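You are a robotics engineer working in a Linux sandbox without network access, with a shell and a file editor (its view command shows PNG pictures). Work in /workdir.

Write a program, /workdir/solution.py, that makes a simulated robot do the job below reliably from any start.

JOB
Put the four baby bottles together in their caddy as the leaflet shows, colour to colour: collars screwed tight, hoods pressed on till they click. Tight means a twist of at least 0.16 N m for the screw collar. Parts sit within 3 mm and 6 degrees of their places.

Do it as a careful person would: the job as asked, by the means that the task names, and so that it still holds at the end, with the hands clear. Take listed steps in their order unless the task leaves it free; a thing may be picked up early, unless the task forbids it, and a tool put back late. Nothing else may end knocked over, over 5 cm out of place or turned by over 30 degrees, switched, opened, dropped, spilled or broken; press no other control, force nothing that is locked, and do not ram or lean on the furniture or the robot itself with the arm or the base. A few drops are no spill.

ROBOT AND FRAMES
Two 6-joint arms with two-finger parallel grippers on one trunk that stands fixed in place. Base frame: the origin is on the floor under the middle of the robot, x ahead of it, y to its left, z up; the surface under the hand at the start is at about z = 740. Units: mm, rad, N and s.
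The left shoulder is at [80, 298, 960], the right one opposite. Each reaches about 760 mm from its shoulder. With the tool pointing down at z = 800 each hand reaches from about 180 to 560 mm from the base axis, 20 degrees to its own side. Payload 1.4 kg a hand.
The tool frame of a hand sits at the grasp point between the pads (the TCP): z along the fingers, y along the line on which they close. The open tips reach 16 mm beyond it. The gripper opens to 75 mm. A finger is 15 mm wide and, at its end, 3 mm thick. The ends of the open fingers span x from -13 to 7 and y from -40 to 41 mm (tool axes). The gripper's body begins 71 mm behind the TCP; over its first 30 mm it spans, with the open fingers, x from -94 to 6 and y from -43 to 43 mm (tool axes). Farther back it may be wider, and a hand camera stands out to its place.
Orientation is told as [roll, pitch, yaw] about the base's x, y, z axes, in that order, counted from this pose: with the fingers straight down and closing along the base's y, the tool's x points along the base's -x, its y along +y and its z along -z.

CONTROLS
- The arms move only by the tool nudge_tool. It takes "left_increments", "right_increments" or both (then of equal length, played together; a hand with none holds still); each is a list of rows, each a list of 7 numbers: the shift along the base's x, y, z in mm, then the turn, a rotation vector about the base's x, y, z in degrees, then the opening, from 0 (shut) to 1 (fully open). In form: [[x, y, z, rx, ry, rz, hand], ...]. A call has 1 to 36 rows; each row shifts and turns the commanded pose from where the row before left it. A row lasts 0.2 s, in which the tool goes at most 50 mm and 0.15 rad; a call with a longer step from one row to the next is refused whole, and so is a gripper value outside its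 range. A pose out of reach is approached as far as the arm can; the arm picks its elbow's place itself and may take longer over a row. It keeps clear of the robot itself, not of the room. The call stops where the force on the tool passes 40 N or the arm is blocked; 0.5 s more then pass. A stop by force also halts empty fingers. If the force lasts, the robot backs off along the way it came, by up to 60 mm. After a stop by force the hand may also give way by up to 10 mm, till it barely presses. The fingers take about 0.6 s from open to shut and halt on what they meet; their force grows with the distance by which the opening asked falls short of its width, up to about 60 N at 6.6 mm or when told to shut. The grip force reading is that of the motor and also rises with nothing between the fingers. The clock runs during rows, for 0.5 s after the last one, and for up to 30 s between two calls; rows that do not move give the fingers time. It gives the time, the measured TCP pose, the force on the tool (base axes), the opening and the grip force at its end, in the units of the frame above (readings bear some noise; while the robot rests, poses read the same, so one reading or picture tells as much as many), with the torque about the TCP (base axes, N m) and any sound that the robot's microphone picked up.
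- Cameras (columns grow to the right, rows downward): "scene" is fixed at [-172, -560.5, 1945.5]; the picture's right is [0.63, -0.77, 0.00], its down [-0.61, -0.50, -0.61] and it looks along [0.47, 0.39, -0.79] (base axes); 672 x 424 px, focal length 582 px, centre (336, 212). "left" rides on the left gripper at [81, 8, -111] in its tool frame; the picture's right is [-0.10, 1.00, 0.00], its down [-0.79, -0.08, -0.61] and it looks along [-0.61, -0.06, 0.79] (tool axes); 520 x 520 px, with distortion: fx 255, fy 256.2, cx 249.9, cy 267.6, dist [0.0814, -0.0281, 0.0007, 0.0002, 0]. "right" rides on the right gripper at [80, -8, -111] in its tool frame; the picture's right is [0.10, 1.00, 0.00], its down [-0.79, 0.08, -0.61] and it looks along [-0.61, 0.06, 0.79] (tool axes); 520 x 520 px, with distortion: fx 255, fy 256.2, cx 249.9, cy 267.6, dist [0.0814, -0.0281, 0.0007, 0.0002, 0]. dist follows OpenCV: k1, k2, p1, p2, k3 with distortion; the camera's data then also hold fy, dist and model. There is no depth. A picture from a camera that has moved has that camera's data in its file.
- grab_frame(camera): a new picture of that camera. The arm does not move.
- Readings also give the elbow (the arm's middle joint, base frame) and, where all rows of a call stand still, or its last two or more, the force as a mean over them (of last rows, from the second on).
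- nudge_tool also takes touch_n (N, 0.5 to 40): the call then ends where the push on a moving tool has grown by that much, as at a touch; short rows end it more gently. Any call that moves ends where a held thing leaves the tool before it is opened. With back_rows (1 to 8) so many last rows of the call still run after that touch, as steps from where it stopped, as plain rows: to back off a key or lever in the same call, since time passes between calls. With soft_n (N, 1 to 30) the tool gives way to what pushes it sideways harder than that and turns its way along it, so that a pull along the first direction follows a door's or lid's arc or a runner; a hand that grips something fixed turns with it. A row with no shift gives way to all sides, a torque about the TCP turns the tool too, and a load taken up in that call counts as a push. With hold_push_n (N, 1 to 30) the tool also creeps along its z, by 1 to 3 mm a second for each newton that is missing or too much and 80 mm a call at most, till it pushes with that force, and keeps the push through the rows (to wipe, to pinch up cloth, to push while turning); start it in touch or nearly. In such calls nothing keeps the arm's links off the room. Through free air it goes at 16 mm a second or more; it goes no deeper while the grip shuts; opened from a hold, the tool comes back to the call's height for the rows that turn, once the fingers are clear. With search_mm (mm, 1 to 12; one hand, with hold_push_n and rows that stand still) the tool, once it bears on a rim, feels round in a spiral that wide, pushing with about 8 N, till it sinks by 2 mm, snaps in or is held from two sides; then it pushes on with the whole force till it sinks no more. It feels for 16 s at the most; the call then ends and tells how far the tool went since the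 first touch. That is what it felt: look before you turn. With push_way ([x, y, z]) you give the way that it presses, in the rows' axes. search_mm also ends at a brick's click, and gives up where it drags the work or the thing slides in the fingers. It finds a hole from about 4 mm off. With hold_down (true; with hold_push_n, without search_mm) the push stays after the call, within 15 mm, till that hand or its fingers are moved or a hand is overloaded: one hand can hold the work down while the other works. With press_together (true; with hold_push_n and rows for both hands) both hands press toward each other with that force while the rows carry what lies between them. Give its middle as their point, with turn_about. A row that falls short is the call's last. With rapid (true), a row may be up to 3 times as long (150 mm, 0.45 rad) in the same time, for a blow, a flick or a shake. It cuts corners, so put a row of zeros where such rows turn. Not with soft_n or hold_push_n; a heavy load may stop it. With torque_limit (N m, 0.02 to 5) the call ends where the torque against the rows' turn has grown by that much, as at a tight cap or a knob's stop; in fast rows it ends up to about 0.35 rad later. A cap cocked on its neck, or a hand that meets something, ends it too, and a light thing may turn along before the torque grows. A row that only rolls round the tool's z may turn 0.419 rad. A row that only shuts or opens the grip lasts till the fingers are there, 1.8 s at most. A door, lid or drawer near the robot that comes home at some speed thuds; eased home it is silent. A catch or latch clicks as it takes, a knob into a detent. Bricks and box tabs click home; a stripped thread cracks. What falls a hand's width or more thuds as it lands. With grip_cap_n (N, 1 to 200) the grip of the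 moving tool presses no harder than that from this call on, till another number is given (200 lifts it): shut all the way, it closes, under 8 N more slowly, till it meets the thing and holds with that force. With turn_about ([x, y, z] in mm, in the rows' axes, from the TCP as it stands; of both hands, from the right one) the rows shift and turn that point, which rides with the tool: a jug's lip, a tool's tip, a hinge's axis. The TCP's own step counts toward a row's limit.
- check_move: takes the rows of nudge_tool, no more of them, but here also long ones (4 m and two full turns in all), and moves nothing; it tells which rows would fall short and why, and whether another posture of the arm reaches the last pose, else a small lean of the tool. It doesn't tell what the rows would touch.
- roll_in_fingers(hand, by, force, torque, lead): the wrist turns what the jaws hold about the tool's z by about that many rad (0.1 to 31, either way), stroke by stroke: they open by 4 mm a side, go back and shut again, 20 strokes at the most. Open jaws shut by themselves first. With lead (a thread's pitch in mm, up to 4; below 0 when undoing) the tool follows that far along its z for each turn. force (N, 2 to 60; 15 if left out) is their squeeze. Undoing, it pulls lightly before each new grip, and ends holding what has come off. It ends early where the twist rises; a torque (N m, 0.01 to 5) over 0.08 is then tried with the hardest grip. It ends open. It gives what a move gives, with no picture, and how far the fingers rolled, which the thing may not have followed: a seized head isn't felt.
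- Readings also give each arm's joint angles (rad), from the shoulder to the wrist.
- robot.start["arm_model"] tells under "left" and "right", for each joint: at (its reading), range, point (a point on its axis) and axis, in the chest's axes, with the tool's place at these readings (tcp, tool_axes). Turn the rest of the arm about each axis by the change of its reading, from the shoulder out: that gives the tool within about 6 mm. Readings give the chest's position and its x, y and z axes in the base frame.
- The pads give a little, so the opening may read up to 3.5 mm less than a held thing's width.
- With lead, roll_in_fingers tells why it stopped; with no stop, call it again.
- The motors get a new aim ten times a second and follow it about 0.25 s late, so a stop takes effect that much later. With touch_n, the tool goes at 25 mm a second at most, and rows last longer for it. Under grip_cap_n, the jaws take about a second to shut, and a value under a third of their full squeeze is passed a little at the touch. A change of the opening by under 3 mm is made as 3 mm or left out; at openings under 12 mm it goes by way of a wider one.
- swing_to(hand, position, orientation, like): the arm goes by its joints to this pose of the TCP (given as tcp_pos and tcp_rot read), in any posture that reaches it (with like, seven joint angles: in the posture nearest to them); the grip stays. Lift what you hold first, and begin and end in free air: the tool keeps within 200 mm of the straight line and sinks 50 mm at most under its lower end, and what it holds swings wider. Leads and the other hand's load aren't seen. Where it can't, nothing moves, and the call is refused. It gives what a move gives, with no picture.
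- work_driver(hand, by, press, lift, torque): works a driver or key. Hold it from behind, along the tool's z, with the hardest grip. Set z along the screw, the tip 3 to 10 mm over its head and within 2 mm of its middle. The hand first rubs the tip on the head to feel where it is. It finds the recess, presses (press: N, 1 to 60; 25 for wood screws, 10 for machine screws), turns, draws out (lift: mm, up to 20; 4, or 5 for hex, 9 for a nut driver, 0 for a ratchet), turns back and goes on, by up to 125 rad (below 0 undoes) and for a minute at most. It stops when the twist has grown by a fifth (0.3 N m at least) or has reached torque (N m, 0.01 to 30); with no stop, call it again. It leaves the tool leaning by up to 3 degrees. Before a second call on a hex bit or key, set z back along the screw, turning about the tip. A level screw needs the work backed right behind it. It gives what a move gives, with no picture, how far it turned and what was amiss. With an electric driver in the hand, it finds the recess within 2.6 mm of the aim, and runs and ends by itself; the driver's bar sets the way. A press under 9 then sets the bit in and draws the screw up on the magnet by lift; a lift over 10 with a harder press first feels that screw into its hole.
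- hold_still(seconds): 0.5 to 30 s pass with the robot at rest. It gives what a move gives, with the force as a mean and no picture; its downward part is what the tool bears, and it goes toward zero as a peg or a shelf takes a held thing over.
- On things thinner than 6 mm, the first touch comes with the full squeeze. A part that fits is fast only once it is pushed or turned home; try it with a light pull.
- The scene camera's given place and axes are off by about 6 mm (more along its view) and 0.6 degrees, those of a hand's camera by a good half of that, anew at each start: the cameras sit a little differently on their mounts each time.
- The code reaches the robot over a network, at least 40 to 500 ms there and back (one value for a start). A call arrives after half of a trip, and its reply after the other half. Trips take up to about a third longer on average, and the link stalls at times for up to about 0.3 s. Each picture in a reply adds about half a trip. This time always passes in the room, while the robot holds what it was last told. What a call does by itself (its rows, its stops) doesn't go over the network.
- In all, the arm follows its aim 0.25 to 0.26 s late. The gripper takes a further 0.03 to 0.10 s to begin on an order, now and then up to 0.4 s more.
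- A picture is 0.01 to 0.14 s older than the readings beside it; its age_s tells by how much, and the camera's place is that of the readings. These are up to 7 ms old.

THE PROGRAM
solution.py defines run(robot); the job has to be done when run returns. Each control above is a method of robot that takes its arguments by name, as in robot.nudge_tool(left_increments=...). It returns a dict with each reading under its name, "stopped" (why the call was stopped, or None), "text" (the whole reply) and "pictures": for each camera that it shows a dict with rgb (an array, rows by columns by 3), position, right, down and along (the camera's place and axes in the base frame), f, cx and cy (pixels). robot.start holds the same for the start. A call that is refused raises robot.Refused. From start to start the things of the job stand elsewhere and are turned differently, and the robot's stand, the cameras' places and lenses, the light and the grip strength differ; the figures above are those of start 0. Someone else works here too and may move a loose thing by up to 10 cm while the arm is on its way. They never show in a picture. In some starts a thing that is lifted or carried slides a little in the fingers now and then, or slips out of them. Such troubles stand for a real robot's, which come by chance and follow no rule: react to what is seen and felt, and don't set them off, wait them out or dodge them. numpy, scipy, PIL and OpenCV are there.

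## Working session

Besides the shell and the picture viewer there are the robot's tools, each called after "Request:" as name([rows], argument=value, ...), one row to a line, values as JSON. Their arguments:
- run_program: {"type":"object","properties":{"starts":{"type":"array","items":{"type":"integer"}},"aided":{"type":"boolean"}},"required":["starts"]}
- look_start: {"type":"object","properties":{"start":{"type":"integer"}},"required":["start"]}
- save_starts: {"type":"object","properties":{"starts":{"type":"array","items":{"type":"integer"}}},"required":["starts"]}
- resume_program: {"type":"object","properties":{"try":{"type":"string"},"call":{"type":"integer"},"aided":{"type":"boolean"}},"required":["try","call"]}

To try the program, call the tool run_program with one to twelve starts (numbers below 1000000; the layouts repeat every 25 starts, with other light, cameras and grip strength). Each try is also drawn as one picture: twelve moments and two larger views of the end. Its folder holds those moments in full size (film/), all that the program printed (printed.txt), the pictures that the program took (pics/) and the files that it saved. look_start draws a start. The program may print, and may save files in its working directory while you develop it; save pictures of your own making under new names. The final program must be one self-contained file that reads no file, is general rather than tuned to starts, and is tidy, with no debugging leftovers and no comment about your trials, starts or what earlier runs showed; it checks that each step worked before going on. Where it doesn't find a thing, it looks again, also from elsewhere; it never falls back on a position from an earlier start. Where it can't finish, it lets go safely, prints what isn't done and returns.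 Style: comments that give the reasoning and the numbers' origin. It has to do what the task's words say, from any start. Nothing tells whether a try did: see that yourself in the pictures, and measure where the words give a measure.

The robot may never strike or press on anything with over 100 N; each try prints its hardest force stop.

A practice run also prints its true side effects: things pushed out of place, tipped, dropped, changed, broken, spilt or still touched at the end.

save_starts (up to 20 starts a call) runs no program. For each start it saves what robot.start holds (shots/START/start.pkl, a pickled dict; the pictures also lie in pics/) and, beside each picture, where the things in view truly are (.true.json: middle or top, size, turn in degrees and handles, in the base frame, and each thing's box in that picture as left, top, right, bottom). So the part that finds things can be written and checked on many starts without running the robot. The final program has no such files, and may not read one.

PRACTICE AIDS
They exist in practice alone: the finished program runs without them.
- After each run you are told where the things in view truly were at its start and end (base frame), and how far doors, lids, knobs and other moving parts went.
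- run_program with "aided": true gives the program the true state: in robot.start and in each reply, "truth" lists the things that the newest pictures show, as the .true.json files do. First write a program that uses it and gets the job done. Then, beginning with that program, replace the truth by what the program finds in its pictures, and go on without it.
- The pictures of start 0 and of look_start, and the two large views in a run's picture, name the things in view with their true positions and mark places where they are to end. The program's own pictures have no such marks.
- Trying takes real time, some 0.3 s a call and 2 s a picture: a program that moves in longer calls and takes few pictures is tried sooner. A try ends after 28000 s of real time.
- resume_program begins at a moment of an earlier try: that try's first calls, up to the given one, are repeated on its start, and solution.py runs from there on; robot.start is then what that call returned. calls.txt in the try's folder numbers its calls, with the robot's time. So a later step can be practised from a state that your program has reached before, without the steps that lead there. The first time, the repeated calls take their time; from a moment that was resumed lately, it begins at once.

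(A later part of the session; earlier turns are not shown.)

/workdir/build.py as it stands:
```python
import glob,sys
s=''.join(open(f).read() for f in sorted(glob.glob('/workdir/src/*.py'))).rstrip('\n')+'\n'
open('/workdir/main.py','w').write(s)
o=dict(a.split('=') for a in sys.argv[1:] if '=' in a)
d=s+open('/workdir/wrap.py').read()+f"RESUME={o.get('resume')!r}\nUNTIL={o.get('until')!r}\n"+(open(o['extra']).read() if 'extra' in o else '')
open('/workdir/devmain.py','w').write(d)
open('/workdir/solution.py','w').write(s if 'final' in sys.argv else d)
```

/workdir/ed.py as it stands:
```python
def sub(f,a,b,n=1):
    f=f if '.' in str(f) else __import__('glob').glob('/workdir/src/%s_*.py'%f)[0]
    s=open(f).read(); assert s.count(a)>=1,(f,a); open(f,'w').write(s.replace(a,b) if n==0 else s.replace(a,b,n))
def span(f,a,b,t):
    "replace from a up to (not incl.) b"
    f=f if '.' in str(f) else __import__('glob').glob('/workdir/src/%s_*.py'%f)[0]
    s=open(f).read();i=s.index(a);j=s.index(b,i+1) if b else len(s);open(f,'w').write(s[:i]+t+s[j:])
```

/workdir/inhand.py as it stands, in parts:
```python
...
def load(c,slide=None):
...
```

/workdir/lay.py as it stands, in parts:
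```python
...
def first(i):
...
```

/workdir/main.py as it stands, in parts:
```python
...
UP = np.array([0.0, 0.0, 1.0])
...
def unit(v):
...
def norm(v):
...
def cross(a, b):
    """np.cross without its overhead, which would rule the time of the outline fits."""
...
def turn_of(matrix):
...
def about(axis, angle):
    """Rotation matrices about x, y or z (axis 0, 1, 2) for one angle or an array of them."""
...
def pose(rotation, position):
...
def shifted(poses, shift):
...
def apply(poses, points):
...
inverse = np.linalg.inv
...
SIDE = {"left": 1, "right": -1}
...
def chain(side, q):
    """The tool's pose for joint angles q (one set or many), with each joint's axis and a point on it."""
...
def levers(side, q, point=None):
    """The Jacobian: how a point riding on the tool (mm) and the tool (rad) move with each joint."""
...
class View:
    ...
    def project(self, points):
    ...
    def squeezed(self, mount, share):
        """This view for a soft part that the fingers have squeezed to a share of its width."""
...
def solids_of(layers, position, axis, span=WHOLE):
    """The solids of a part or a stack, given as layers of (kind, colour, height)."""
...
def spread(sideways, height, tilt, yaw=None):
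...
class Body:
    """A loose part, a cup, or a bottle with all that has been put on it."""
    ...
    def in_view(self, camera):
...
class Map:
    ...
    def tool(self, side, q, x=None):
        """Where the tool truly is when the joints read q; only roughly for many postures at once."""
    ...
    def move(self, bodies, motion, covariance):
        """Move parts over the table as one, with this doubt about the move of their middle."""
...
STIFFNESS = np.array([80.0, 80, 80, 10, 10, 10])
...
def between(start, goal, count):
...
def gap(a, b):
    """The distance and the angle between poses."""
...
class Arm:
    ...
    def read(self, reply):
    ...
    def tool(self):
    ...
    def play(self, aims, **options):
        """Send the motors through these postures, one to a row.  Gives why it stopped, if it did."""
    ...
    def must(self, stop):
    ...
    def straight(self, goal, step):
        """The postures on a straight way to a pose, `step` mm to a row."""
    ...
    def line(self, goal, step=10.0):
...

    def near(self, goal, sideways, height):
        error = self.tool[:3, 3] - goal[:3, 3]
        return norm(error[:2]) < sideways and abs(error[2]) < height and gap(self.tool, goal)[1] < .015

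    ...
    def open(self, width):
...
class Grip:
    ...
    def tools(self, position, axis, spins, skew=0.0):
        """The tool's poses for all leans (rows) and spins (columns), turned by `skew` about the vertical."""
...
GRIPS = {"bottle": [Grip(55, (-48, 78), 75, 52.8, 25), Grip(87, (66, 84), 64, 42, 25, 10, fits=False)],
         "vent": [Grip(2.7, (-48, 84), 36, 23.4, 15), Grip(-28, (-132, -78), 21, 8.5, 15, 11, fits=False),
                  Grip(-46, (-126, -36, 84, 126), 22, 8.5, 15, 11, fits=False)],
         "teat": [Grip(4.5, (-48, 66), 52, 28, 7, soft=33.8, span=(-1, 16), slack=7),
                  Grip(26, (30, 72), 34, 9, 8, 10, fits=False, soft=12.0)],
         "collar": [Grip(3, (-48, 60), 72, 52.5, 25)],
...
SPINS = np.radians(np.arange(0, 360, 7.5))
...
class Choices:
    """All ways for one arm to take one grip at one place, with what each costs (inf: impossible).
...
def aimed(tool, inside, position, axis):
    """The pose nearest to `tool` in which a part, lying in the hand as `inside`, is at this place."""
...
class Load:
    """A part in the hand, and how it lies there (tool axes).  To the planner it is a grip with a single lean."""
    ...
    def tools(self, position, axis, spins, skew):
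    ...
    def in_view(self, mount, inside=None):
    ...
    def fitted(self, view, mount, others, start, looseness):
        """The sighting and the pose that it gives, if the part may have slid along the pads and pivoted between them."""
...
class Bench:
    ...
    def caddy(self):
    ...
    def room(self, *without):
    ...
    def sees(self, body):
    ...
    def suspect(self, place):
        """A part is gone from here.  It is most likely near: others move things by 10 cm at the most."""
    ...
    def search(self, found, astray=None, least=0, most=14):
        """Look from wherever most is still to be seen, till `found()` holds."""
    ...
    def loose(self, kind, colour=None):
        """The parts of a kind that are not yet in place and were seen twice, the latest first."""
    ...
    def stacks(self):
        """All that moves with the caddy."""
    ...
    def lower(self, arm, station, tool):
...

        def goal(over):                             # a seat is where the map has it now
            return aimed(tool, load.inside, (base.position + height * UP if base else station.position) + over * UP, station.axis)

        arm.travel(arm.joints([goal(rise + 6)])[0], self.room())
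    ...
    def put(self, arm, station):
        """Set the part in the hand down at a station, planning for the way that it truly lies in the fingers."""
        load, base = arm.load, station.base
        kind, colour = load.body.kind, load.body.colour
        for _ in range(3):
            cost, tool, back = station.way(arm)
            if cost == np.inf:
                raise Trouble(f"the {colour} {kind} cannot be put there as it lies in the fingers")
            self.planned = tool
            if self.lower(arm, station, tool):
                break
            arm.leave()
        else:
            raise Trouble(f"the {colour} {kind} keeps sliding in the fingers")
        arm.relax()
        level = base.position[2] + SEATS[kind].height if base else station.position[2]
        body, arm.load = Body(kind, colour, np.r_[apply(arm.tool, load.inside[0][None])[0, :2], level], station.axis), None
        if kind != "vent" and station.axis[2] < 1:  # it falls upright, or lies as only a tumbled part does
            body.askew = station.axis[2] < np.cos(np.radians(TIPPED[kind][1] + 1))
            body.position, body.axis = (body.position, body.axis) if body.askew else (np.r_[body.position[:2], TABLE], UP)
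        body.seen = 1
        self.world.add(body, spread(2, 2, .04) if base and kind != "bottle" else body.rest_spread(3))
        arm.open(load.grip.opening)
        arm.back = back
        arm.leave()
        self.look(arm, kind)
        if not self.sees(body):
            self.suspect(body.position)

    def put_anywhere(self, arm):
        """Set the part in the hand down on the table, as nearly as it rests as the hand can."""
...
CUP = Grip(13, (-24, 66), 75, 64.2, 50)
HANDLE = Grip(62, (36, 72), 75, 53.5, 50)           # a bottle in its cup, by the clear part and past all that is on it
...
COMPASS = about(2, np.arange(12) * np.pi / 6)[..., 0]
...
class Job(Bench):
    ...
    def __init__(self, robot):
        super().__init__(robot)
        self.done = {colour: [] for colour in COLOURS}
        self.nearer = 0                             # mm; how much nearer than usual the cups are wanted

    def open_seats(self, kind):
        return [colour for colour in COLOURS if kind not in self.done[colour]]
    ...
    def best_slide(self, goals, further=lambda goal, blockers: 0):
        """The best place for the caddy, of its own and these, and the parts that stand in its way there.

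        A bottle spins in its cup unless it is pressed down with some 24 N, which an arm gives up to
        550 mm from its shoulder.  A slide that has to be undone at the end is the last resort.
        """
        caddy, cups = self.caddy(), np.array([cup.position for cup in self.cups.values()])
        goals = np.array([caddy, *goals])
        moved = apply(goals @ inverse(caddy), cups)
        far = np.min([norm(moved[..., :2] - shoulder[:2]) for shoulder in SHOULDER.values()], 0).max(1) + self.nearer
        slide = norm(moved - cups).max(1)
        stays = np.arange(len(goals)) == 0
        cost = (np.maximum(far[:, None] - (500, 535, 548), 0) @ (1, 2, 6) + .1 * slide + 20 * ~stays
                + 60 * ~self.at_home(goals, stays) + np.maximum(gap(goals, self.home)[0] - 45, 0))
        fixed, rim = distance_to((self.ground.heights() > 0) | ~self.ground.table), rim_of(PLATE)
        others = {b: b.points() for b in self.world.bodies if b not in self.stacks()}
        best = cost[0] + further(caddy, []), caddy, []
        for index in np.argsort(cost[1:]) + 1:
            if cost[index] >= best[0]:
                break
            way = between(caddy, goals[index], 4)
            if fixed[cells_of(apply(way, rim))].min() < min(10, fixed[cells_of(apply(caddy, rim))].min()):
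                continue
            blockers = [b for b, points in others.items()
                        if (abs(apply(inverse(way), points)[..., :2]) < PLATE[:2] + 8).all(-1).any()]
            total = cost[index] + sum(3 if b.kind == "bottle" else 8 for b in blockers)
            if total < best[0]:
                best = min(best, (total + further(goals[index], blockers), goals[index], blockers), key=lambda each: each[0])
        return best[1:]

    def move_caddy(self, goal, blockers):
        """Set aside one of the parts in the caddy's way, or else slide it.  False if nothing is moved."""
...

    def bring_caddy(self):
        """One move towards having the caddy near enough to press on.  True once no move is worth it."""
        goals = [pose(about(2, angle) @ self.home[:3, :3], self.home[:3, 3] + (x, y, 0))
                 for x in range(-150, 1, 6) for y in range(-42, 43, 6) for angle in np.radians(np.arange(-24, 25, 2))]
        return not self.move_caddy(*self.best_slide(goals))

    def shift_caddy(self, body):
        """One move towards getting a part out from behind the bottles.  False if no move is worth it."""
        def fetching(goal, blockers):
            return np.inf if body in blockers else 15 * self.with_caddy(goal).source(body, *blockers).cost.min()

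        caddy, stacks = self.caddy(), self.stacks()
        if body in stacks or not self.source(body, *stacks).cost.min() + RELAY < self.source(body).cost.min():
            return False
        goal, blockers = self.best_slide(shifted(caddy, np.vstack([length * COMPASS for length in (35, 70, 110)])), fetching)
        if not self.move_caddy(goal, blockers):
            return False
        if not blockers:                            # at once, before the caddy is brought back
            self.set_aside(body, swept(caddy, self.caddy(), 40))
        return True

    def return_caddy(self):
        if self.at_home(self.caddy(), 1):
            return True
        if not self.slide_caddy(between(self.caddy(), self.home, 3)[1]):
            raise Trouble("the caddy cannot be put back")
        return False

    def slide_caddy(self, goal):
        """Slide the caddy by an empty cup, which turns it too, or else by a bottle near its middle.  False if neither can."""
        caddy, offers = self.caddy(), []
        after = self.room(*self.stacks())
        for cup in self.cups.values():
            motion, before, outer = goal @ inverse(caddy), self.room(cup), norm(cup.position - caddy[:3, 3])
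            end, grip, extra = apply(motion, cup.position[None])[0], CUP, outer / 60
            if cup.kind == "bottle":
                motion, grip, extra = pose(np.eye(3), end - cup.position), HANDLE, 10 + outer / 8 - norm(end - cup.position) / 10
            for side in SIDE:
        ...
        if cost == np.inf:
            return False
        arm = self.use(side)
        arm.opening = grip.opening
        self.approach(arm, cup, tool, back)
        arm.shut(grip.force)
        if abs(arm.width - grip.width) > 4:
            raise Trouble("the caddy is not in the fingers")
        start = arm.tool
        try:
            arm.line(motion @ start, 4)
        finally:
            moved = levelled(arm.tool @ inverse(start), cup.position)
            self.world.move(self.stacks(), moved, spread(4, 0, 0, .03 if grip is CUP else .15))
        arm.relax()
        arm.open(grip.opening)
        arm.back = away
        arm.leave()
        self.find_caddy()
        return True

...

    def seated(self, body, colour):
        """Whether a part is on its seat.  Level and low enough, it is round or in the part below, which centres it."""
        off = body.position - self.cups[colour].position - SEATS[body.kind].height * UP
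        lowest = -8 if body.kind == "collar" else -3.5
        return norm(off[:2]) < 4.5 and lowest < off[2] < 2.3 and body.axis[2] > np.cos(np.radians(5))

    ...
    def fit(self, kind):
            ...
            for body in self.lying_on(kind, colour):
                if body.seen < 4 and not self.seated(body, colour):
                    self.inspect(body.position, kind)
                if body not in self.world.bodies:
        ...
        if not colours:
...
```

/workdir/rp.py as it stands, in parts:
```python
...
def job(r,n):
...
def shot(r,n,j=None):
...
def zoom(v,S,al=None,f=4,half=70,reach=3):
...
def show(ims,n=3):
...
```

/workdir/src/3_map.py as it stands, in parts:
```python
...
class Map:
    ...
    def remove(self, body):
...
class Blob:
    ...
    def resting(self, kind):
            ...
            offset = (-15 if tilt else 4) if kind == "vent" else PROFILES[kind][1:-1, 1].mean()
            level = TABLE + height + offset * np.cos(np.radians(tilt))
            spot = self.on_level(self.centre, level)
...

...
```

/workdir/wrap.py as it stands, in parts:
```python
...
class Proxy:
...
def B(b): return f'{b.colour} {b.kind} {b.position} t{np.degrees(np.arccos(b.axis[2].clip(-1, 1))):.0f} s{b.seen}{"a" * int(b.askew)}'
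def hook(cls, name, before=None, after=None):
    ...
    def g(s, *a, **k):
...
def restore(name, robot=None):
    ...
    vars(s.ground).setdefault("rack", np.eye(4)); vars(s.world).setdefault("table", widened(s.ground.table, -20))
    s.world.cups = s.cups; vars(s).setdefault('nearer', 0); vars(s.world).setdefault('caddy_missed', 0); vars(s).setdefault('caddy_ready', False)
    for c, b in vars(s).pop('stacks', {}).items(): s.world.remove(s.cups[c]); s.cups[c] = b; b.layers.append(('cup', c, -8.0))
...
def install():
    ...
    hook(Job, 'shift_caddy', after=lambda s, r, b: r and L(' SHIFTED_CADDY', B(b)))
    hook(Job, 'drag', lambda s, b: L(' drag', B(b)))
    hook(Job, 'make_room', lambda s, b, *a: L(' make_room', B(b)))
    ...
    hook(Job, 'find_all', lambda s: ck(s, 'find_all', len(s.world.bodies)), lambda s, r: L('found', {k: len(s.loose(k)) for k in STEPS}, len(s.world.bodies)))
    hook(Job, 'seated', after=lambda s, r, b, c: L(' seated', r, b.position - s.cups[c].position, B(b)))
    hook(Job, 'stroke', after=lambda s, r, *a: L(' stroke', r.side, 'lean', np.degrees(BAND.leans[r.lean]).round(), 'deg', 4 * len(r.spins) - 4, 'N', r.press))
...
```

```bash
cd /workdir && cat > tmp/m13.py <<'E'
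from rp import *
import re
rows={}
V=lambda s:np.array(s.split(),float)
for f in sorted(glob.glob('runs/05[2-6]*/log.txt')):
    d=f[:-8]
    try:Q={q[0]:q for q in map(eval,open(d+'/q.txt'))}
    except Exception:continue
    L=open(f).read().split('\n');seat=False;last=None;first=None
    for i,l in enumerate(L):
        if ' approach' in l: kind=l.split()[5]
        if ' take grip' in l: seat='seat' in l; pend=True;g=l.split();last=None;first=None
        m=re.search(r'load ok in \[([^\]]*)\] a(\S+) w(\S+) at \[([^\]]*)\] true-est \[([^\]]*)\] tilt ([\d.]+).*\| .\w+ (?:bottle|cup) \[([^\]]*)\] t\d+ s\d+ true-est \[([^\]]*)\]',l)
        if m and ' sig ' in l:last=(int(l.split()[0]),m);first=first or last
        if '== fit' in l and seat and last:
            n,k=last;_,side,q,w=Q[n][:4];last=None
            T=chain(side,np.array(q))[0];h=unit(T[:3,0]*(1,1,0));s=np.cross(UP,h)
            e=V(k[5])-V(k[8]);k0=first[1];e0=V(k0[5])-V(k0[8])
            if norm(e)<8:rows.setdefault(kind,[]).append((np.degrees(np.arcsin(T[:3,2]@h)),e@h,e@s,e[2],float(k[6]),e0@h,V(k[1])[0],float(k[2])))
for k,A in rows.items():
    A=np.array(A);print(k,len(A),'lean,h,s,z,tilt,h0',A.mean(0)[:6],'sd',A.std(0)[:6])
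E
./py tmp/m13.py
```

```text
bottle 140 lean,h,s,z,tilt,h0 [-25.33   0.94  -0.03   1.13   0.44   0.74] sd [14.63  0.86  0.72  0.73  0.51  0.86]
vent 109 lean,h,s,z,tilt,h0 [-26.4   -0.33  -0.06   0.24   0.8   -0.23] sd [37.74  1.55  0.64  0.62  1.01  1.7 ]
teat 118 lean,h,s,z,tilt,h0 [-26.99  -1.45   0.02   0.18   1.64  -1.29] sd [10.38  1.33  0.86  0.82  4.29  2.29]
collar 45 lean,h,s,z,tilt,h0 [-28.88  -0.77  -0.02   0.18   0.44  -0.49] sd [12.49  1.07  0.71  0.75  0.68  1.04]
hood 22 lean,h,s,z,tilt,h0 [-19.23   0.04   0.26   0.94   0.36   0.13] sd [12.    0.76  0.66  0.54  0.48  0.98]
```

```bash
cd /workdir && cat > tmp/m14.py <<'E'
from rp import *
import re
V=lambda s:np.array(s.split(),float)
C=[]
for f in sorted(glob.glob('runs/056*/log.txt')):
    d=f[:-8];r=d.split('/')[1]
    L=open(f).read().split('\n');seat=False;last=None
    for i,l in enumerate(L):
        if ' approach' in l: kind=l.split()[5]
        if ' take grip' in l: seat='seat' in l;last=None;first=None
        m=re.search(r'load ok in \[([^\]]*)\] a(\S+) w(\S+) at \[([^\]]*)\] true-est \[([^\]]*)\] tilt ([\d.]+).*\| .\w+ (?:bottle|cup) \[([^\]]*)\] t\d+ s\d+ true-est \[([^\]]*)\]',l)
        if m and ' sig ' in l:last=(int(l.split()[0]),m)
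        if '== fit' in l and seat and last:
            if kind=='teat':C.append((r,*last))
            last=None
out=[];ims=[]
for r,n,k in C:
    try:j=job(r,n);side,q,w,v=shot(r,n,j)
    except Exception as e:continue
    mount=j.world.mounts[side];T=j.world.tool(side,q);a=np.radians(float(k[2]))
    inside=V(k[1]),np.array([np.sin(a),0,-np.cos(a)]);e=V(k[5])-V(k[8]);h=unit(T[:3,0]*(1,1,0))
    if norm(e)>6:continue
    true=inside[0]+e@T[:3,:3]
    l=Load.__new__(Load);l.body=Body('teat','tan',np.zeros(3),UP);l.grip=GRIPS['teat'][0];l.pads=np.array([0,0,8.])
    row=[w,e@h]
    for soft in 33.8,33.2,32.6:
        vv=v.squeezed(mount,min(1,(w+1.3)/soft));s,p=l.fitted(vv,mount,[],inside,1)
        if s:s,p=l.fitted(vv,mount,[],p,1)
        d=T[:3,:3]@(true-p[0]) if s else np.full(3,np.nan)
        row+=[d@h,d[2],s.support if s else 0]
    out.append(row)
    if len(ims)<8:
        vv=v.squeezed(mount,min(1,(w+1.3)/33.8));S=solids_of(l.body.layers,*l.in_view(mount,(true,inside[1])),l.grip.span)
        ims.append(zoom(vv,S,f=3,half=55))
show(ims,4)
A=np.array(out);print(len(A));print(np.nanmean(A,0));print(np.nanstd(A,0))
E
./py tmp/m14.py
```

```text
44
[27.28 -1.56 -1.73  0.3   0.93 -1.48  0.36  0.89 -1.25  0.41  0.78]
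[2.33 1.12 1.15 0.82 0.08 1.14 0.83 0.1  1.17 0.85 0.22]
```

View /workdir/tmp/a.png

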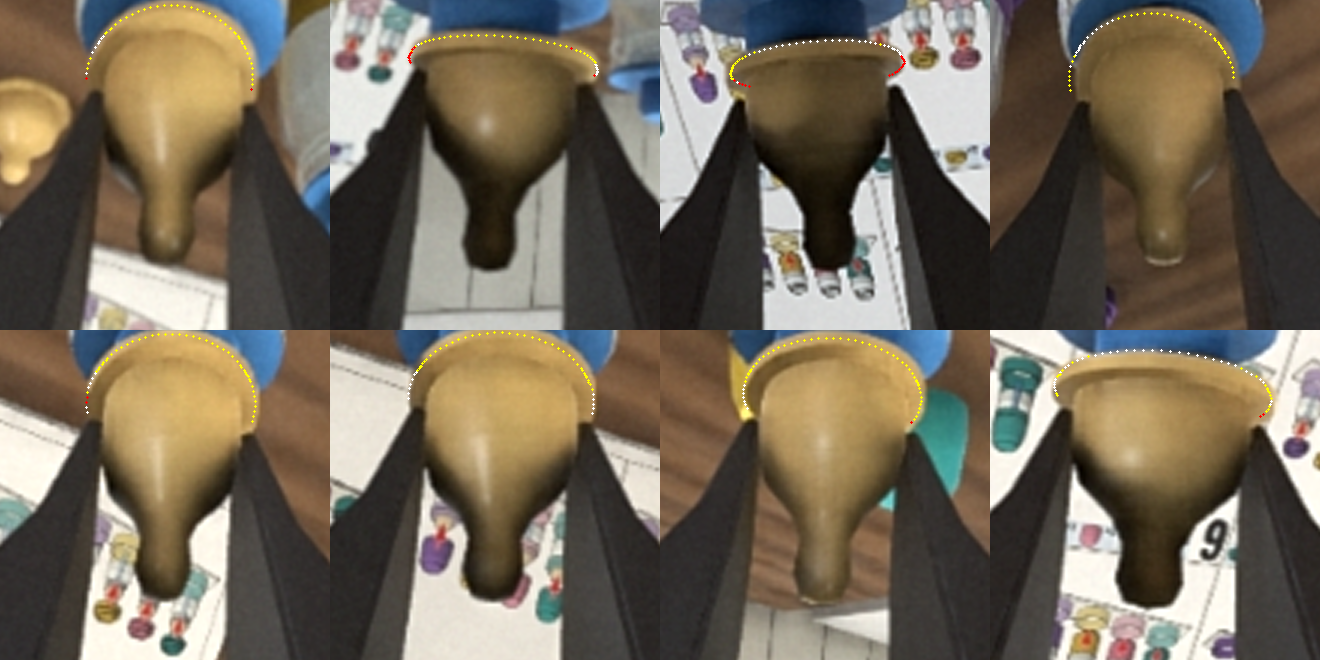

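```bash
cd /workdir && grep -n "squeeze" src/*.py | grep -v "#" ; ./py - <<'E'
s=open('tmp/m14.py').read()
a=s.index("    for soft in 33.8");b=s.index("    out.append(row)")
s=s[:a]+'''    for soft,kk in (33.8,0),(33.8,.25),(33.8,.5),(33.8,.75),(33.4,.5):
        sh=min(1,(w+1.3)/soft);u=unit(cross(np.array([0,1.,0]),inside[1]));M=np.diag([1,sh,1.])+kk*(1-sh)*np.outer(u,u)
        W=pose(M,(inside[0]-M@inside[0])*(1,0,1));warp=inverse(mount)@W@mount
        vv=v.squeezed(mount,sh);vv.project=lambda p,warp=warp:v.project(apply(warp,p))
        s,p=l.fitted(vv,mount,[],inside,1)
        if s:s,p=l.fitted(vv,mount,[],p,1)
        d=T[:3,:3]@(true-p[0]) if s else np.full(3,np.nan)
        row+=[d@h,d[2],s.support if s else 0]
'''+s[b:]
s+="\nk=A[:,0]>30;print(k.sum(),np.nanmean(A[k],0));print(np.nanmean(A[~k],0));print(np.nanstd(A[~k],0))\n"
open('tmp/m15.py','w').write(s)
E
./py tmp/m15.py
```

```text
src/2_vision.py:68:    def squeezed(self, mount, share):
src/2_vision.py:69:        """This view for a soft part that the fingers have squeezed to a share of its width."""
src/2_vision.py:71:        view.project, view.squeeze = lambda points: self.project(apply(warp, points)), mount[1, :3]
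src/2_vision.py:367:        squeeze = (normals @ view.squeeze) * ((points - position) @ view.squeeze)
src/2_vision.py:368:        rows = np.c_[np.c_[normals, cross(points - position, normals), squeeze] * scale[:, None], np.ones(len(scale))]
src/6_plan.py:220:            view, plain = (each.squeezed(mount, min(1, (width + 1.3) / self.grip.soft)) for each in (view, plain))
44
[27.28 -1.56 -1.73  0.3   0.93 -1.72  0.06  0.92 -1.72 -0.17  0.92 -1.7  -0.43  0.92 -1.54 -0.1   0.9 ]
[2.33 1.12 1.15 0.82 0.08 1.23 0.81 0.08 1.3  0.83 0.08 1.38 0.87 0.09 1.28 0.83 0.09]
8 [31.91 -2.08 -2.22  0.1   0.92 -2.23  0.07  0.92 -2.24  0.06  0.92 -2.24  0.03  0.92 -2.09  0.1   0.92]
[26.26 -1.45 -1.62  0.35  0.93 -1.61  0.06  0.93 -1.6  -0.23  0.92 -1.58 -0.53  0.92 -1.42 -0.15  0.9 ]
[0.88 1.01 1.04 0.71 0.09 1.14 0.71 0.09 1.23 0.73 0.09 1.32 0.77 0.09 1.2  0.73 0.09]
```

```bash
cd /workdir && W=170 ./lg 056_start24 494 700 'take|TROUBLE|caddy|approach|set_aside|make_room' | head -30; grep -h -A25 "slide_caddy" runs/056*/log.txt | grep "slide_caddy\| caddy \[\|approach" | cut -c1-110 | head -50; sed -n '/^def levers/,/^def /p' src/*.py
```

```text
 494 1170 make_room tan teat [684.1 115.5 740.8] t1 s48
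 499 1192 TROUBLE there is no way to bring the tan teat
 499 1192 make_room tan teat [684.1 115.5 740.8] t1 s50
 503 1204 TROUBLE there is no way to bring the tan teat
 503 1204 make_room tan teat [684.1 115.5 740.8] t1 s52
 507 1215 TROUBLE there is no way to bring the tan teat
 507 1215 make_room tan teat [684.1 115.5 740.8] t1 s54
 511 1228 TROUBLE there is no way to bring the tan teat
 511 1228 make_room tan teat [684. 115.5 740.8] t1 s56
 515 1240 TROUBLE there is no way to bring the tan teat
 515 1240 make_room tan teat [684. 115.4 740.8] t1 s58
 519 1252 TROUBLE there is no way to bring the tan teat
 519 1252 make_room tan teat [684. 115.4 740.8] t1 s60
 523 1262 TROUBLE there is no way to bring the tan teat
 523 1262 take grip 26 lean 48.0 open 34 cost 4.8 0.4 RELAY [490. 225. 739.5] [0. 0. 1.]
 523 1262 approach left tan teat [684. 115.4 740.8] t0 s62 q [19. 126. 79. 37. 113. -46.]
 546 1316 take grip 4.5 lean 24.0 open 52 cost 0.1 0.2 seat [588.2 176.9 849.2] [0. 0. 1.]
 546 1316 approach left tan teat [490.8 225.8 739.5] t0 s2 q [16. 70. 182. 25. 158. -0.]
 579 1385 take grip 3 lean 18.0 open 72 cost 0.1 0.1 seat [500.4 -53.4 843.3] [0. 0. 1.]
 580 1393 approach right purple collar [427.7 55.1 740.] t0 s78 q [79. 96. 127. 54. 155. 1.]
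 633 1504 approach right purple collar [498.7 -53.4 844.1] t1 s2 q [43. 91. 96. 116. 102. -143.]
 692 1666 approach right purple collar [502.9 -54.1 837.7] t1 s9 q [51. 83. 111. 88. 139. -51.]
  87    172  slide_caddy [498.2  87.8] -99.0
  87    172  approach right purple cup [531.1 -52.4 740.1] t0 s17 q [ 51. 108. 100.  67. 168.  31.]
 102    199  caddy [506.5  81.5] -101.0 home [30.1  9.7]
 102    199 == caddy [506.5  81.5] [480, 488, 510, 497]
 103    207  approach left teal bottle [488.6 344.7 739.9] t0 s2 q [-10.  73. 147.  70. 159.   0.]
  63    124  slide_caddy [525.1 -17.7] -76.0
  64    128  approach right yellow cup [623.2 -71.1 740. ] t0 s8 q [ 40. 113. 101.  39. 160.   1.]
  72    142  caddy [563.2 -19. ] -79.0 home [53.   0.8]
  72    142 == caddy [563.2 -19. ] [519, 568, 565, 551]
  72    142  slide_caddy [520.4 -12.1] -75.0
  73    148  approach left teal cup [539.5 101.4 740.2] t0 s16 q [ 41. 102. 112.  70. 168.  47.]
  92    183  caddy [527.9  -8.9] -73.0 home [35.7  5.4]
  92    183 == caddy [527.9  -8.9] [473, 530, 542, 532]
  92    183  slide_caddy [520.4 -12.1] -75.0
  92    183  approach left pink cup [516.   30.4 740.2] t0 s19 q [ 54. 106. 104.  72. 152.  -3.]
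 107    208  caddy [527.   -9.1] -74.0 home [36.5  5.1]
 107    208 == caddy [527.   -9.1] [473, 529, 541, 530]
 107    208  approach left teal bottle [461.1 407.1 740. ] t0 s6 q [-25.  74. 147.  82. 156.  -4.]
  43     81  slide_caddy [486.8   3.2] -92.0
  43     81  approach left pink cup [528.8  44.1 740. ] t0 s9 q [ 53. 111.  95.  77. 176.  44.]
  61    113  caddy [497.4   6.2] -91.0 home [31.5  0.6]
  61    113 == caddy [497.4   6.2] [471, 506, 511, 473]
  61    113  approach left pink bottle [556.2 326.5 740. ] t0 s8 q [ -5.  96. 106.  87. 163.   1.]
  65    144  slide_caddy [502.8 -72.4] -68.0
  65    144  approach left pink cup [532.7  -2.  740.4] t0 s12 q [ 60. 101. 119.  43. 170.  18.]
  80    175  caddy [501.9 -67.7] -69.0 home [39.9 20.7]
  80    175 == caddy [501.9 -67.7] [472, 506, 496, 499]
  80    175  approach left pink bottle [373.4 265.6 740. ] t0 s10 q [ 12.  19. 235.  19. 161.  -1.]
  46     91  slide_caddy [478.7  20.2] -96.0
  46     91  approach right purple cup [489.3 -83.9 740. ] t0 s12 q [ 48. 109.  99.  94. 155.  -1.]
  61    116  caddy [486.8  25.2] -97.0 home [20.5  0.6]
  61    116 == caddy [486.8  25.2] [467, 491, 509, 460]
  62    123  approach left pink bottle [381.4 210.7 740.3] t0 s8 q [ 27.  40. 202.  54. 160.  -4.]
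  81    184  slide_caddy [496.2  83.4] -89.0
  81    184  approach left pink cup [525.6 112.4 739.9] t0 s12 q [ 38. 108. 101.  88. 156.  -6.]
  96    208  caddy [504.6  78.7] -89.0 home [22.7  0.4]
 105    230 == caddy [504.7  78.9] [453, 479, 517, 515]
 114    254  approach left pink bottle [411.2 263.3 740.3] t0 s17 q [  9.  46. 194.  57. 159.   5.]
  65    141  slide_caddy [551.5 -92.5] -72.0
  65    141  approach right pink cup [626.  -40.  740.2] t0 s11 q [ 45. 121.  82.  44. 163.   5.]
  82    177  caddy [555.7 -89.4] -72.0 home [68.4 21.6]
  82    177 == caddy [555.7 -89.4] [533, 544, 537, 541]
  82    177  approach right pink bottle [339.2  67.9 740.1] t0 s8 q [ 94.  65. 163.  42. 160.   2.]
1291   3225  slide_caddy [601.8 -84. ] -87.0
1291   3225  approach right pink bottle [546.6 -50.8 748.1] t0 s183 q [ 53.  73. 211. -99. 172.   5.]
1308   3264  caddy [595.8 -79.6] -86.0 home [27.7  7.6]
  68    143  slide_caddy [542.4  62. ] -112.0
  68    143  approach right yellow cup [584.4  14.5 739.9] t0 s10 q [ 56. 122.  77.  57. 157.   4.]
  85    178  caddy [542.8  63.3] -111.0 home [42.2 20.5]
  85    178 == caddy [542.8  63.3] [540, 535, 543, 505]
def levers(side, q, point=None):
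    """The Jacobian: how a point riding on the tool (mm) and the tool (rad) move with each joint."""
    tool, axes, points = chain(side, q)
    point = tool[..., None, :3, 3] if point is None else point
    return np.swapaxes(np.concatenate([cross(axes, point - points), axes], -1), -1, -2)


def raised(q, height):
```

```bash
cd /workdir && cat > tmp/e.py <<'E'
from ed import *
sub(5,'''    def near(self, goal, sideways, height):''','''    def haul(self, goal):
        """Drag what is held to a pose.  Its friction bends the arm by 10 to 17 mm, so each leg aims ahead by as much."""
        way, path = unit(goal[:3, 3] - self.tool[:3, 3]), self.straight(goal, 4)
        for leg in np.array_split(path, 1 + len(path) // 3) + [path[-1:]] * 2:
            torques = way @ levers(self.side, self.q)[:3] / 1000
            force = (self.aim - self.q - self.sag) @ torques / (torques / STIFFNESS @ torques)
            self.must(self.play(leg + self.sag + np.clip(force, 0, 8) * torques / STIFFNESS))

    def near(self, goal, sideways, height):''')
sub(8,'arm.line(motion @ start, 4)','arm.haul(motion @ start)')
sub(8,'''        self.nearer = 0                             # mm; how much nearer than usual the cups are wanted
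''','''        self.nearer = 0                             # mm; how much nearer than usual the cups are wanted
        self.slides = 0                             # of the caddy; each one has to gain more than the one before
''')
sub(8,'.1 * slide + 20 * ~stays','.1 * slide + (20 + 8 * self.slides) * ~stays')
sub(8,'''        goals = [pose(about(2, angle) @ self.home[:3, :3], self.home[:3, 3] + (x, y, 0))
                 for x in range(-150, 1, 6) for y in range(-42, 43, 6) for angle in np.radians(np.arange(-24, 25, 2))]
''','''        empty = self.open_seats("bottle")           # only an empty cup gives a hold to turn it by
        turns = about(2, np.radians(np.arange(-24, 25, 2))) @ self.home[:3, :3] if empty else [self.caddy()[:3, :3]]
        goals = [pose(rotation, self.home[:3, 3] + (x, y, 0))
                 for x in range(-150, 31, 6) for y in range(-42, 43, 6) for rotation in turns]
''')
sub(8,'''        start = arm.tool
        try:
            arm.haul''','''        start, self.slides = arm.tool, self.slides + 1
        try:
            arm.haul''')
sub(8,'''                if body.seen < 4 and not self.seated(body, colour):
''','''                if body.seen < 4 and not self.seated(body, colour, 2.5):
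''')
sub(8,'''    def seated(self, body, colour):''','''    def seated(self, body, colour, tilt=5):''')
sub(8,'np.cos(np.radians(5))','np.cos(np.radians(tilt))')
sub(7,'''        if not self.sees(body):
            self.suspect(body.position)

    def put_anywhere''','''        if not self.sees(body):                     # it did not come to rest as it should
            self.suspect(body.position)
            if base and kind != "bottle" and body in self.world.bodies:
                self.world.remove(body)

    def put_anywhere''')
sub(7,'''        def goal(over):                             # a seat is where the map has it now
            return aimed(tool, load.inside, (base.position + height * UP if base else station.position) + over * UP, station.axis)
''','''        # A squeezed teat is 1.5 mm farther from the camera than it looks, and cocks on the vent's knob from 2 mm on.
        allowance = 1.5 * (load.body.kind == "teat") * unit(tool[:3, 0] * (1, 1, 0))

        def goal(over):                             # a seat is where the map has it now
            place = base.position + height * UP + allowance if base else station.position
            return aimed(tool, load.inside, place + over * UP, station.axis)
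''')
sub('wrap.py',"vars(s).setdefault('nearer', 0);","vars(s).setdefault('nearer', 0); vars(s).setdefault('slides', 1);")
sub('wrap.py',"lambda s, r, b, c: L(' seated'","lambda s, r, b, c, *a: L(' seated'")
sub('wrap.py',"    hook(Job, 'drag',","    hook(Arm, 'haul', after=lambda s, r, g: L('  haul off', s.tool[:3, 3] - g[:3, 3], 'lag', s.world.tool(s.side, s.aim)[:3, 3] - s.tool[:3, 3]))\n    hook(Job, 'drag',")
E
./py tmp/e.py && sed -n '/def forget/,/^    def /p' src/3_map.py && sed -n '/def discover/,/def tell_apart/p' src/3_map.py
```

```text
    def forget(self, side, q, view, in_hand):
        """Drop parts whose place is in plain sight and empty, or taken by a like part."""
        camera, _ = self.camera(side, q)
        ahead, cups_missed = self.ahead(view, camera), 0
        for body, solids in ahead.items():
            if body.last == self.looks or body.turned or norm(solids[0].middle) > 520:
                continue
            if not body.placed and any(b.last == self.looks and b.colour == body.colour and not b.placed
                                       and norm(more[0].middle - solids[0].middle) < 1.5 * RADIUS[body.kind]
                                       and (body.askew or b.askew) for b, more in ahead.items()):
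                self.remove(body)
                continue
            shape = solids[0].template(view)
            for other in in_hand + [s for b, more in ahead.items() if b is not body for s in more]:
                if norm(other.middle) < norm(solids[0].middle) + 15 and norm(other.middle - solids[0].middle) > 20:
                    other.paint(view, shape, 0)
            area = int(shape.sum())
            if area < 120 or body.exposed(view, camera) < .7:
                continue
            coloured = (shape & view.masks[body.colour]).sum() / area
            if body in self.cups.values():
                cups_missed += coloured < .8
            elif coloured < .25:                    # bare wood in its place counts double
                body.missed += 1 + ((shape & view.wood & (1 - view.masks["tan"])).sum() > .6 * area)
                if body.missed > min(body.seen, 3):
                    self.remove(body)
        if any(cup.last == self.looks for cup in self.cups.values()):
            self.caddy_missed = 0
        else:
            self.caddy_missed += cups_missed > 0


# 90 directions, some 21 degrees apart, and the upright.
AXES = [UP] + [np.array([np.sqrt(1 - z * z) * np.cos(2.4 * i), np.sqrt(1 - z * z) * np.sin(2.4 * i), z])
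               for i, z in enumerate(np.linspace(.975, -1, 90))]


def middle_of(mask):
    moments = cv2.moments(mask, True)
    return np.array([moments["m10"], moments["m01"]]) / max(moments["m00"], 1), moments["m00"]


class Blob:
    """A patch of colour that no known part accounts for.  `free` are the pixels that nothing known covers."""

    def __init__(self, view, camera, colour, mask, free):
    def discover(self, side, q, view, in_hand, astray):
        """Look for parts in the colours that the known parts do not account for."""
        camera, motion = self.camera(side, q)
        known = in_hand + [s for body, solids in self.ahead(view, camera).items()
                           if body.last == self.looks or body.placed and (self.cups or body.seen > 3) for s in solids]
        taken = view.blank()
        for solid in known:
            solid.paint(view, taken)
        taken = grow(taken, 2) | view.on_rack()
        own = self.slots[side]
        doubt = np.sqrt(np.diag(motion @ self.covariance[own, own] @ motion.T)[3:5].max())
        sightings = {}
        for colour in KINDS:
            count, labels, stats, _ = cv2.connectedComponentsWithStats(view.masks[colour] & (1 - (taken | view.hidden)))
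            for label in np.flatnonzero(stats[1:, cv2.CC_STAT_AREA] >= 90) + 1:
                blob = Blob(view, camera, colour, (labels == label).astype(np.uint8), 1 - taken)
                body, sighting = blob.recognise(known, doubt, astray, self.expected(astray, colour))
                if not body or body.kind == "cup" and self.cups:
                    continue
                near = [b for b in self.bodies if (b.kind, b.colour) == (body.kind, colour) and b.last < self.looks
                        and b not in sightings and norm(b.position - body.position) < 30 + 800 * doubt]
                same = [b for b in near if b is body or b.axis @ body.axis > .8 and not (b.askew or body.askew)]
                if same:
                    body = min(same, key=lambda b: norm(b.position - body.position))
                else:
                    for other in near if body.kind == astray else ():
                        if not other.placed:
                            self.remove(other)
                    self.add(body, body.rest_spread(40) + spread(0, 2, .02) * (body.lowest() > 20))
                sightings[body] = sighting
        self.absorb(side, q, sightings)
        for body in sightings:
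            if body.last < self.looks and body.seen < 2 and not (body.placed and body.seen):
                self.remove(body)                   # what the map guessed of it does not hold
        return any(body.last == self.looks for body in sightings)

    def expected(self, kind, colour):
        """Where a part of this kind is likeliest: where it was last known, or on a seat, level or cocked."""
        if kind not in KINDS[colour]:
            return []
        bases = [b for b in self.bodies if b.placed and (b.kind == "cup") == (kind == "bottle")
                 and all(layer[0] != kind for layer in b.layers)]
        return ([b for b in self.bodies if (b.kind, b.colour) == (kind, colour) and not b.placed and b.last < self.looks]
                + [Body(kind, colour, base.position + SEATS[kind].height * UP, axis, axis is not UP)
                   for base in bases for axis in AXES[:8]])

    def tell_apart(self, side, q, view):
```

```bash
cd /workdir && cat > tmp/e.py <<'E'
from ed import *
sub(8,'range(-150, 31, 6)','range(-150, 1, 6)')
sub(7,'''        if not self.sees(body):                     # it did not come to rest as it should
            self.suspect(body.position)
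            if base and kind != "bottle" and body in self.world.bodies:
                self.world.remove(body)
''','''        if not self.sees(body):
            self.suspect(body.position)
            if kind == "teat" and body in self.world.bodies:
                self.world.remove(body)             # a cocked teat can pass for a level one where that is expected
''')
E
./py tmp/e.py && python3 build.py resume=056_start24:494 until=collar
```

```text
(no output)
```

Request:
resume_program(try="056_start24", call=494, aided=true)

```text
start 24: the program ran to its end; ended at 1350 s after 92 calls; force stops 0; side effects: none; picture: runs/060_start24/film.png
truly, at the start (base frame, mm): bottle caddy middle [582.0, 60.0, 756.0], turned -90.0 degrees; baby bottle middle [355.0, 279.0, 790.0], turned -166.0 degrees; vent tube middle [308.0, -314.0, 750.0], turned 70.0 degrees; teat middle [608.0, -435.0, 760.0], turned -90.0 degrees; baby bottle middle [452.0, 168.0, 790.0], turned -146.0 degrees; vent tube middle [495.0, -325.0, 794.0], turned -90.0 degrees; teat middle [482.0, -76.0, 760.0], turned -173.0 degrees; baby bottle middle [454.0, 274.0, 790.0], turned 6.0 degrees; vent tube middle [705.0, -52.0, 758.0], turned -90.0 degrees; teat middle [679.0, 122.0, 760.0], turned 94.0 degrees; baby bottle middle [631.0, 402.0, 790.0], turned -150.0 degrees; vent tube middle [674.0, -225.0, 753.0], turned 97.0 degrees; teat middle [402.0, -34.0, 760.0], turned 139.0 degrees; screw collar middle [492.0, -483.0, 749.0], turned -87.0 degrees; bottle hood middle [741.0, 433.0, 764.0], turned 95.0 degrees; screw collar middle [546.0, -163.0, 749.0], turned 75.0 degrees
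truly, at the end (base frame, mm): bottle caddy middle [516.0, 80.0, 756.0], turned -119.0 degrees; baby bottle middle [576.0, 187.0, 798.0], turned 178.0 degrees; vent tube middle [496.0, 44.0, 816.0], turned 45.0 degrees; teat middle [497.0, 43.0, 870.0], turned -31.0 degrees; baby bottle middle [536.0, 116.0, 798.0], turned -162.0 degrees; vent tube middle [457.0, -28.0, 816.0], turned -60.0 degrees; teat middle [458.0, -29.0, 870.0], turned 180.0 degrees; baby bottle middle [496.0, 44.0, 798.0], turned -23.0 degrees; vent tube middle [537.0, 115.0, 816.0], turned 107.0 degrees; teat middle [577.0, 186.0, 870.0], turned 138.0 degrees; baby bottle middle [458.0, -29.0, 798.0], turned 172.0 degrees; vent tube middle [577.0, 186.0, 816.0], turned 92.0 degrees; teat middle [537.0, 115.0, 870.0], turned 124.0 degrees; screw collar middle [492.0, -483.0, 749.0], turned -87.0 degrees; bottle hood middle [741.0, 433.0, 764.0], turned 95.0 degrees; screw collar middle [546.0, -163.0, 749.0], turned 75.0 degrees
END calls 586 clock 1349 real 128 wait 111
```

```bash
cd /workdir && W=170 ./lg 060_start24 494 900 'caddy|SHIFT|TROUBLE|set_aside|haul|seated|approach'
```

```text
 494 1171 set_aside purple collar [427.7 55.1 740.] t0 s67
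 494 1171 approach right purple collar [427.7 55.1 740.] t0 s67 q [79. 108. 104. 76. 152. -12.]
 517 1218 SHIFTED_CADDY tan teat [684.1 115.5 740.8] t1 s48
 517 1218 slide_caddy [513.9 79.9] -111.0
 518 1226 approach left yellow bottle [529.7 24.7 747.9] t0 s56 q [53. 79. 143. 35. 165. 8.]
 534 1254 haul off [0.1 -1.2 0.3] lag [-22.3 14.6 -16.9]
 537 1258 find_caddy
 539 1261 caddy [520.7 75.1] -119.0 home [66.5 28.9]
 539 1261 set_aside tan teat [684.1 115.6 740.8] t1 s49
 539 1261 approach left tan teat [684.1 115.6 740.8] t1 s49 q [17. 136. 58. 55. 104. -58.]
 565 1313 SHIFTED_CADDY tan teat [684.1 115.6 740.8] t0 s51
 565 1313 == caddy [520.6 74.9] [534, 516, 511, 482]
 565 1313 approach left tan teat [550.7 345.1 739.8] t0 s2 q [-10. 87. 149. 41. 158. -0.]
 586 1349 seated True [0.2 -1.7 103.2] tan teat [580.7 180.5 851.] t1 s2
 586 1349 seated True [0.2 -1.7 103.2] tan teat [580.7 180.5 851.] t1 s2
```

```bash
cd /workdir && sed -n '/^def pose/,/^def /p;/^def about/,/^def /p;/^def levelled/,/^def /p;/^def swept/,/^class\|^def [a-r]/p;/^def caddy_pose/,/^def /p' src/*.py | head -70
```

```text
def about(axis, angle):
    """Rotation matrices about x, y or z (axis 0, 1, 2) for one angle or an array of them."""
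    i, j = (axis + 1) % 3, (axis + 2) % 3
    matrix = np.zeros(np.shape(angle) + (3, 3))
    matrix[..., axis, axis] = 1
    matrix[..., i, i] = matrix[..., j, j] = np.cos(angle)
    matrix[..., j, i] = np.sin(angle)
    matrix[..., i, j] = -np.sin(angle)
    return matrix


def swing(a, b):
def pose(rotation, position):
    result = np.zeros(np.broadcast_shapes(np.shape(rotation)[:-2], np.shape(position)[:-1]) + (4, 4))
    result[..., :3, :3], result[..., :3, 3], result[..., 3, 3] = rotation, position, 1
    return result


def shifted(poses, shift):
def levelled(motion, point):
    """The motion along the table that takes this point, and turns it, as `motion` does seen from above."""
    rotation = about(2, turn_of(motion[:3, :3])[2])
    return pose(rotation, (apply(motion, point[None])[0] - rotation @ point) * (1, 1, 0))


inverse = np.linalg.inv

# --------------------------------------------------------------------------- kinematics

# Lengths and ranges are those of robot.start["arm_model"]; its third joint is fixed.
SIDE = {"left": 1, "right": -1}
SHOULDER = {side: np.array([60.0, 300.0 * sign, 960.0]) for side, sign in SIDE.items()}
UPPER_ARM, FOREARM, STRAIGHT = 264.0, np.hypot(245, 60), np.arctan2(60, 245)
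WRIST = np.array([44.0, 0.0, 166.3])                # from the wrist's centre to the TCP, tool axes
LOW = np.array([-2.583, -1.536, STRAIGHT, -1.536, .035, -2.059])
HIGH = np.array([3.019, 2.059, 3.054, 1.536, 3.107, 2.059])
DOWN = np.diag([-1.0, 1.0, -1.0])                   # the tool with its fingers straight down


def chain(side, q):
def caddy_pose(cups):
    """The caddy's middle and heading (its x runs along the cups), from the cups' positions."""
    way = (np.arange(4) - 1.5) @ cups
    return pose(about(2, np.arctan2(way[1], way[0])), np.r_[cups.mean(0)[:2], TABLE])


def plate_of(caddy):
def swept(start, goal, margin):
    """The cells that the caddy passes between two poses, with a margin."""
    return widened(footprint(np.vstack([plate_of(start), plate_of(goal)])), margin)


def rings_of(layers, position, axis, count=16):
```

```bash
cd /workdir && F=$(grep -l "^def swept" src/*.py) && echo $F && cat > tmp/e.py <<E
from ed import *
sub('$F','''def swept(start''','''def towed(caddy, cup, shifts):
    """Where the caddy gets when the bottle at this place is shifted.  That spins in its cup, so the caddy trails.

    Its weight rubs on the table at some 85 mm from its middle, on the mean.
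    """
    lever = (cup - caddy[:3, 3]) * (1, 1, 0)
    bearing = np.arctan2(cross(shifts, lever)[..., 2], shifts @ lever)
    left = np.tan(bearing / 2) * np.exp(-norm(shifts) * norm(lever) / (lever @ lever + 85 ** 2))
    rotation = about(2, 2 * np.arctan(left) - bearing)
    return pose(rotation, cup + shifts - rotation @ cup) @ caddy


def swept(start''')
E
cat >> tmp/e.py <<'E'
sub(5,'np.clip(force, 0, 8)','np.clip(force, 0, 10)')
sub(5,'by 10 to 17 mm','by 10 to 30 mm')
span(8,'    def bring_caddy(self):','    def shift_caddy(','''    def tows(self, lengths):
        """Where the caddy gets when any one of its bottles is shifted by one of these lengths, any way."""
        shifts = np.vstack([length * COMPASS for length in lengths])
        return np.vstack([towed(self.caddy(), cup.position, shifts) for cup in self.cups.values()])

    def bring_caddy(self):
        """One move towards having the caddy near enough to press on.  True once no move is worth it."""
        if not self.open_seats("bottle"):
            return not self.move_caddy(*self.best_slide(self.tows(range(20, 141, 10))))
        goals = [pose(about(2, angle) @ self.home[:3, :3], self.home[:3, 3] + (x, y, 0))
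                 for x in range(-150, 1, 6) for y in range(-42, 43, 6) for angle in np.radians(np.arange(-24, 25, 2))]
        return not self.move_caddy(*self.best_slide(goals))

''')
sub(8,'self.best_slide(shifted(caddy, np.vstack([length * COMPASS for length in (35, 70, 110)])), fetching)','self.best_slide(self.tows((35, 70, 110)), fetching)')
sub(8,'''        if not self.slide_caddy(between(self.caddy(), self.home, 3)[1]):
''','''        goals = self.tows(range(20, 141, 10))
        if not self.slide_caddy(goals[np.hypot(*gap(goals, self.home) * np.array([[1], [100]])).argmin()]):
''')
span(8,'        """Slide the caddy by an empty cup','        if cost == np.inf:','''        """Slide the caddy by an empty cup, which turns it at will, or else by a bottle.  False if no arm can."""
        caddy, offers = self.caddy(), []
        after = self.room(*self.stacks())
        for cup in self.cups.values():
            motion, before = goal @ inverse(caddy), self.room(cup)
            end, grip, extra = apply(motion, cup.position[None])[0], CUP, norm(cup.position - caddy[:3, 3]) / 60
            if cup.kind == "bottle":
                distance, angle = gap(towed(caddy, cup.position, end - cup.position), goal)
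                motion, grip, extra = pose(np.eye(3), end - cup.position), HANDLE, 10 + (distance + 100 * angle) / 3
            for side in SIDE:
                here = Choices(self.world, before, side, grip, cup.position, UP)
                there = Choices(self.world, after, side, grip, end, UP, spins=SPINS + turn_of(motion[:3, :3])[2])
                cost = here.cost + there.cost + extra
                best = np.unravel_index(cost.argmin(), cost.shape)
                offers.append((cost[best], side, cup, grip, motion, here.tools[best], here.back[best], there.back[best]))
        cost, side, cup, grip, motion, tool, back, away = min(offers, key=lambda offer: offer[0])
''')
sub(8,'''            self.world.move(self.stacks(), moved, spread(4, 0, 0, .03 if grip is CUP else .15))
''','''            if grip is HANDLE:
                moved = towed(caddy, cup.position, apply(moved, cup.position[None])[0] - cup.position) @ inverse(caddy)
            self.world.move(self.stacks(), moved, spread(4, 0, 0, .03 if grip is CUP else .08))
''')
E
./py tmp/e.py && python3 build.py resume=056_start24:494 && cat ed.py && cat > tmp/t.py <<'E'
from rp import *
j=job('056_start24',494);c=j.caddy();cup=j.cups['yellow'].position
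t=towed(c,cup,np.array([-30.4,18.1,0]));print(c[:2,3],t[:2,3],np.degrees(turn_of(t[:3,:3])[2]))
t0=time.time();b=j.loose('teat')[0];print(B(b))
j.move_caddy=lambda g,bl:print(g[:2,3],np.degrees(turn_of(g[:3,:3])[2]),[B(x) for x in bl],np.array(gap(g,j.home))*(1,57.3))
j.shift_caddy(b);print(time.time()-t0);j.bring_caddy();print(time.time()-t0)
E
./py tmp/t.py
```

```text
src/4_room.py
def sub(f,a,b,n=1):
    f=f if '.' in str(f) else __import__('glob').glob('/workdir/src/%s_*.py'%f)[0]
    s=open(f).read(); assert s.count(a)>=1,(f,a); open(f,'w').write(s.replace(a,b) if n==0 else s.replace(a,b,n))
def span(f,a,b,t):
    "replace from a up to (not incl.) b"
    f=f if '.' in str(f) else __import__('glob').glob('/workdir/src/%s_*.py'%f)[0]
    s=open(f).read();i=s.index(a);j=s.index(b,i+1) if b else len(s);open(f,'w').write(s[:i]+t+s[j:])
[544.26  62.34] [519.7   77.61] -120.10019899272713
tan teat [684.14 115.5  740.75] t1 s48
[520.21  78.08] -101.89781360532665 [] [67.87 11.78]
1.1965217590332031
[544.26  62.34] -110.89344701251655 [] [40.62 20.78]
1.207122802734375
```

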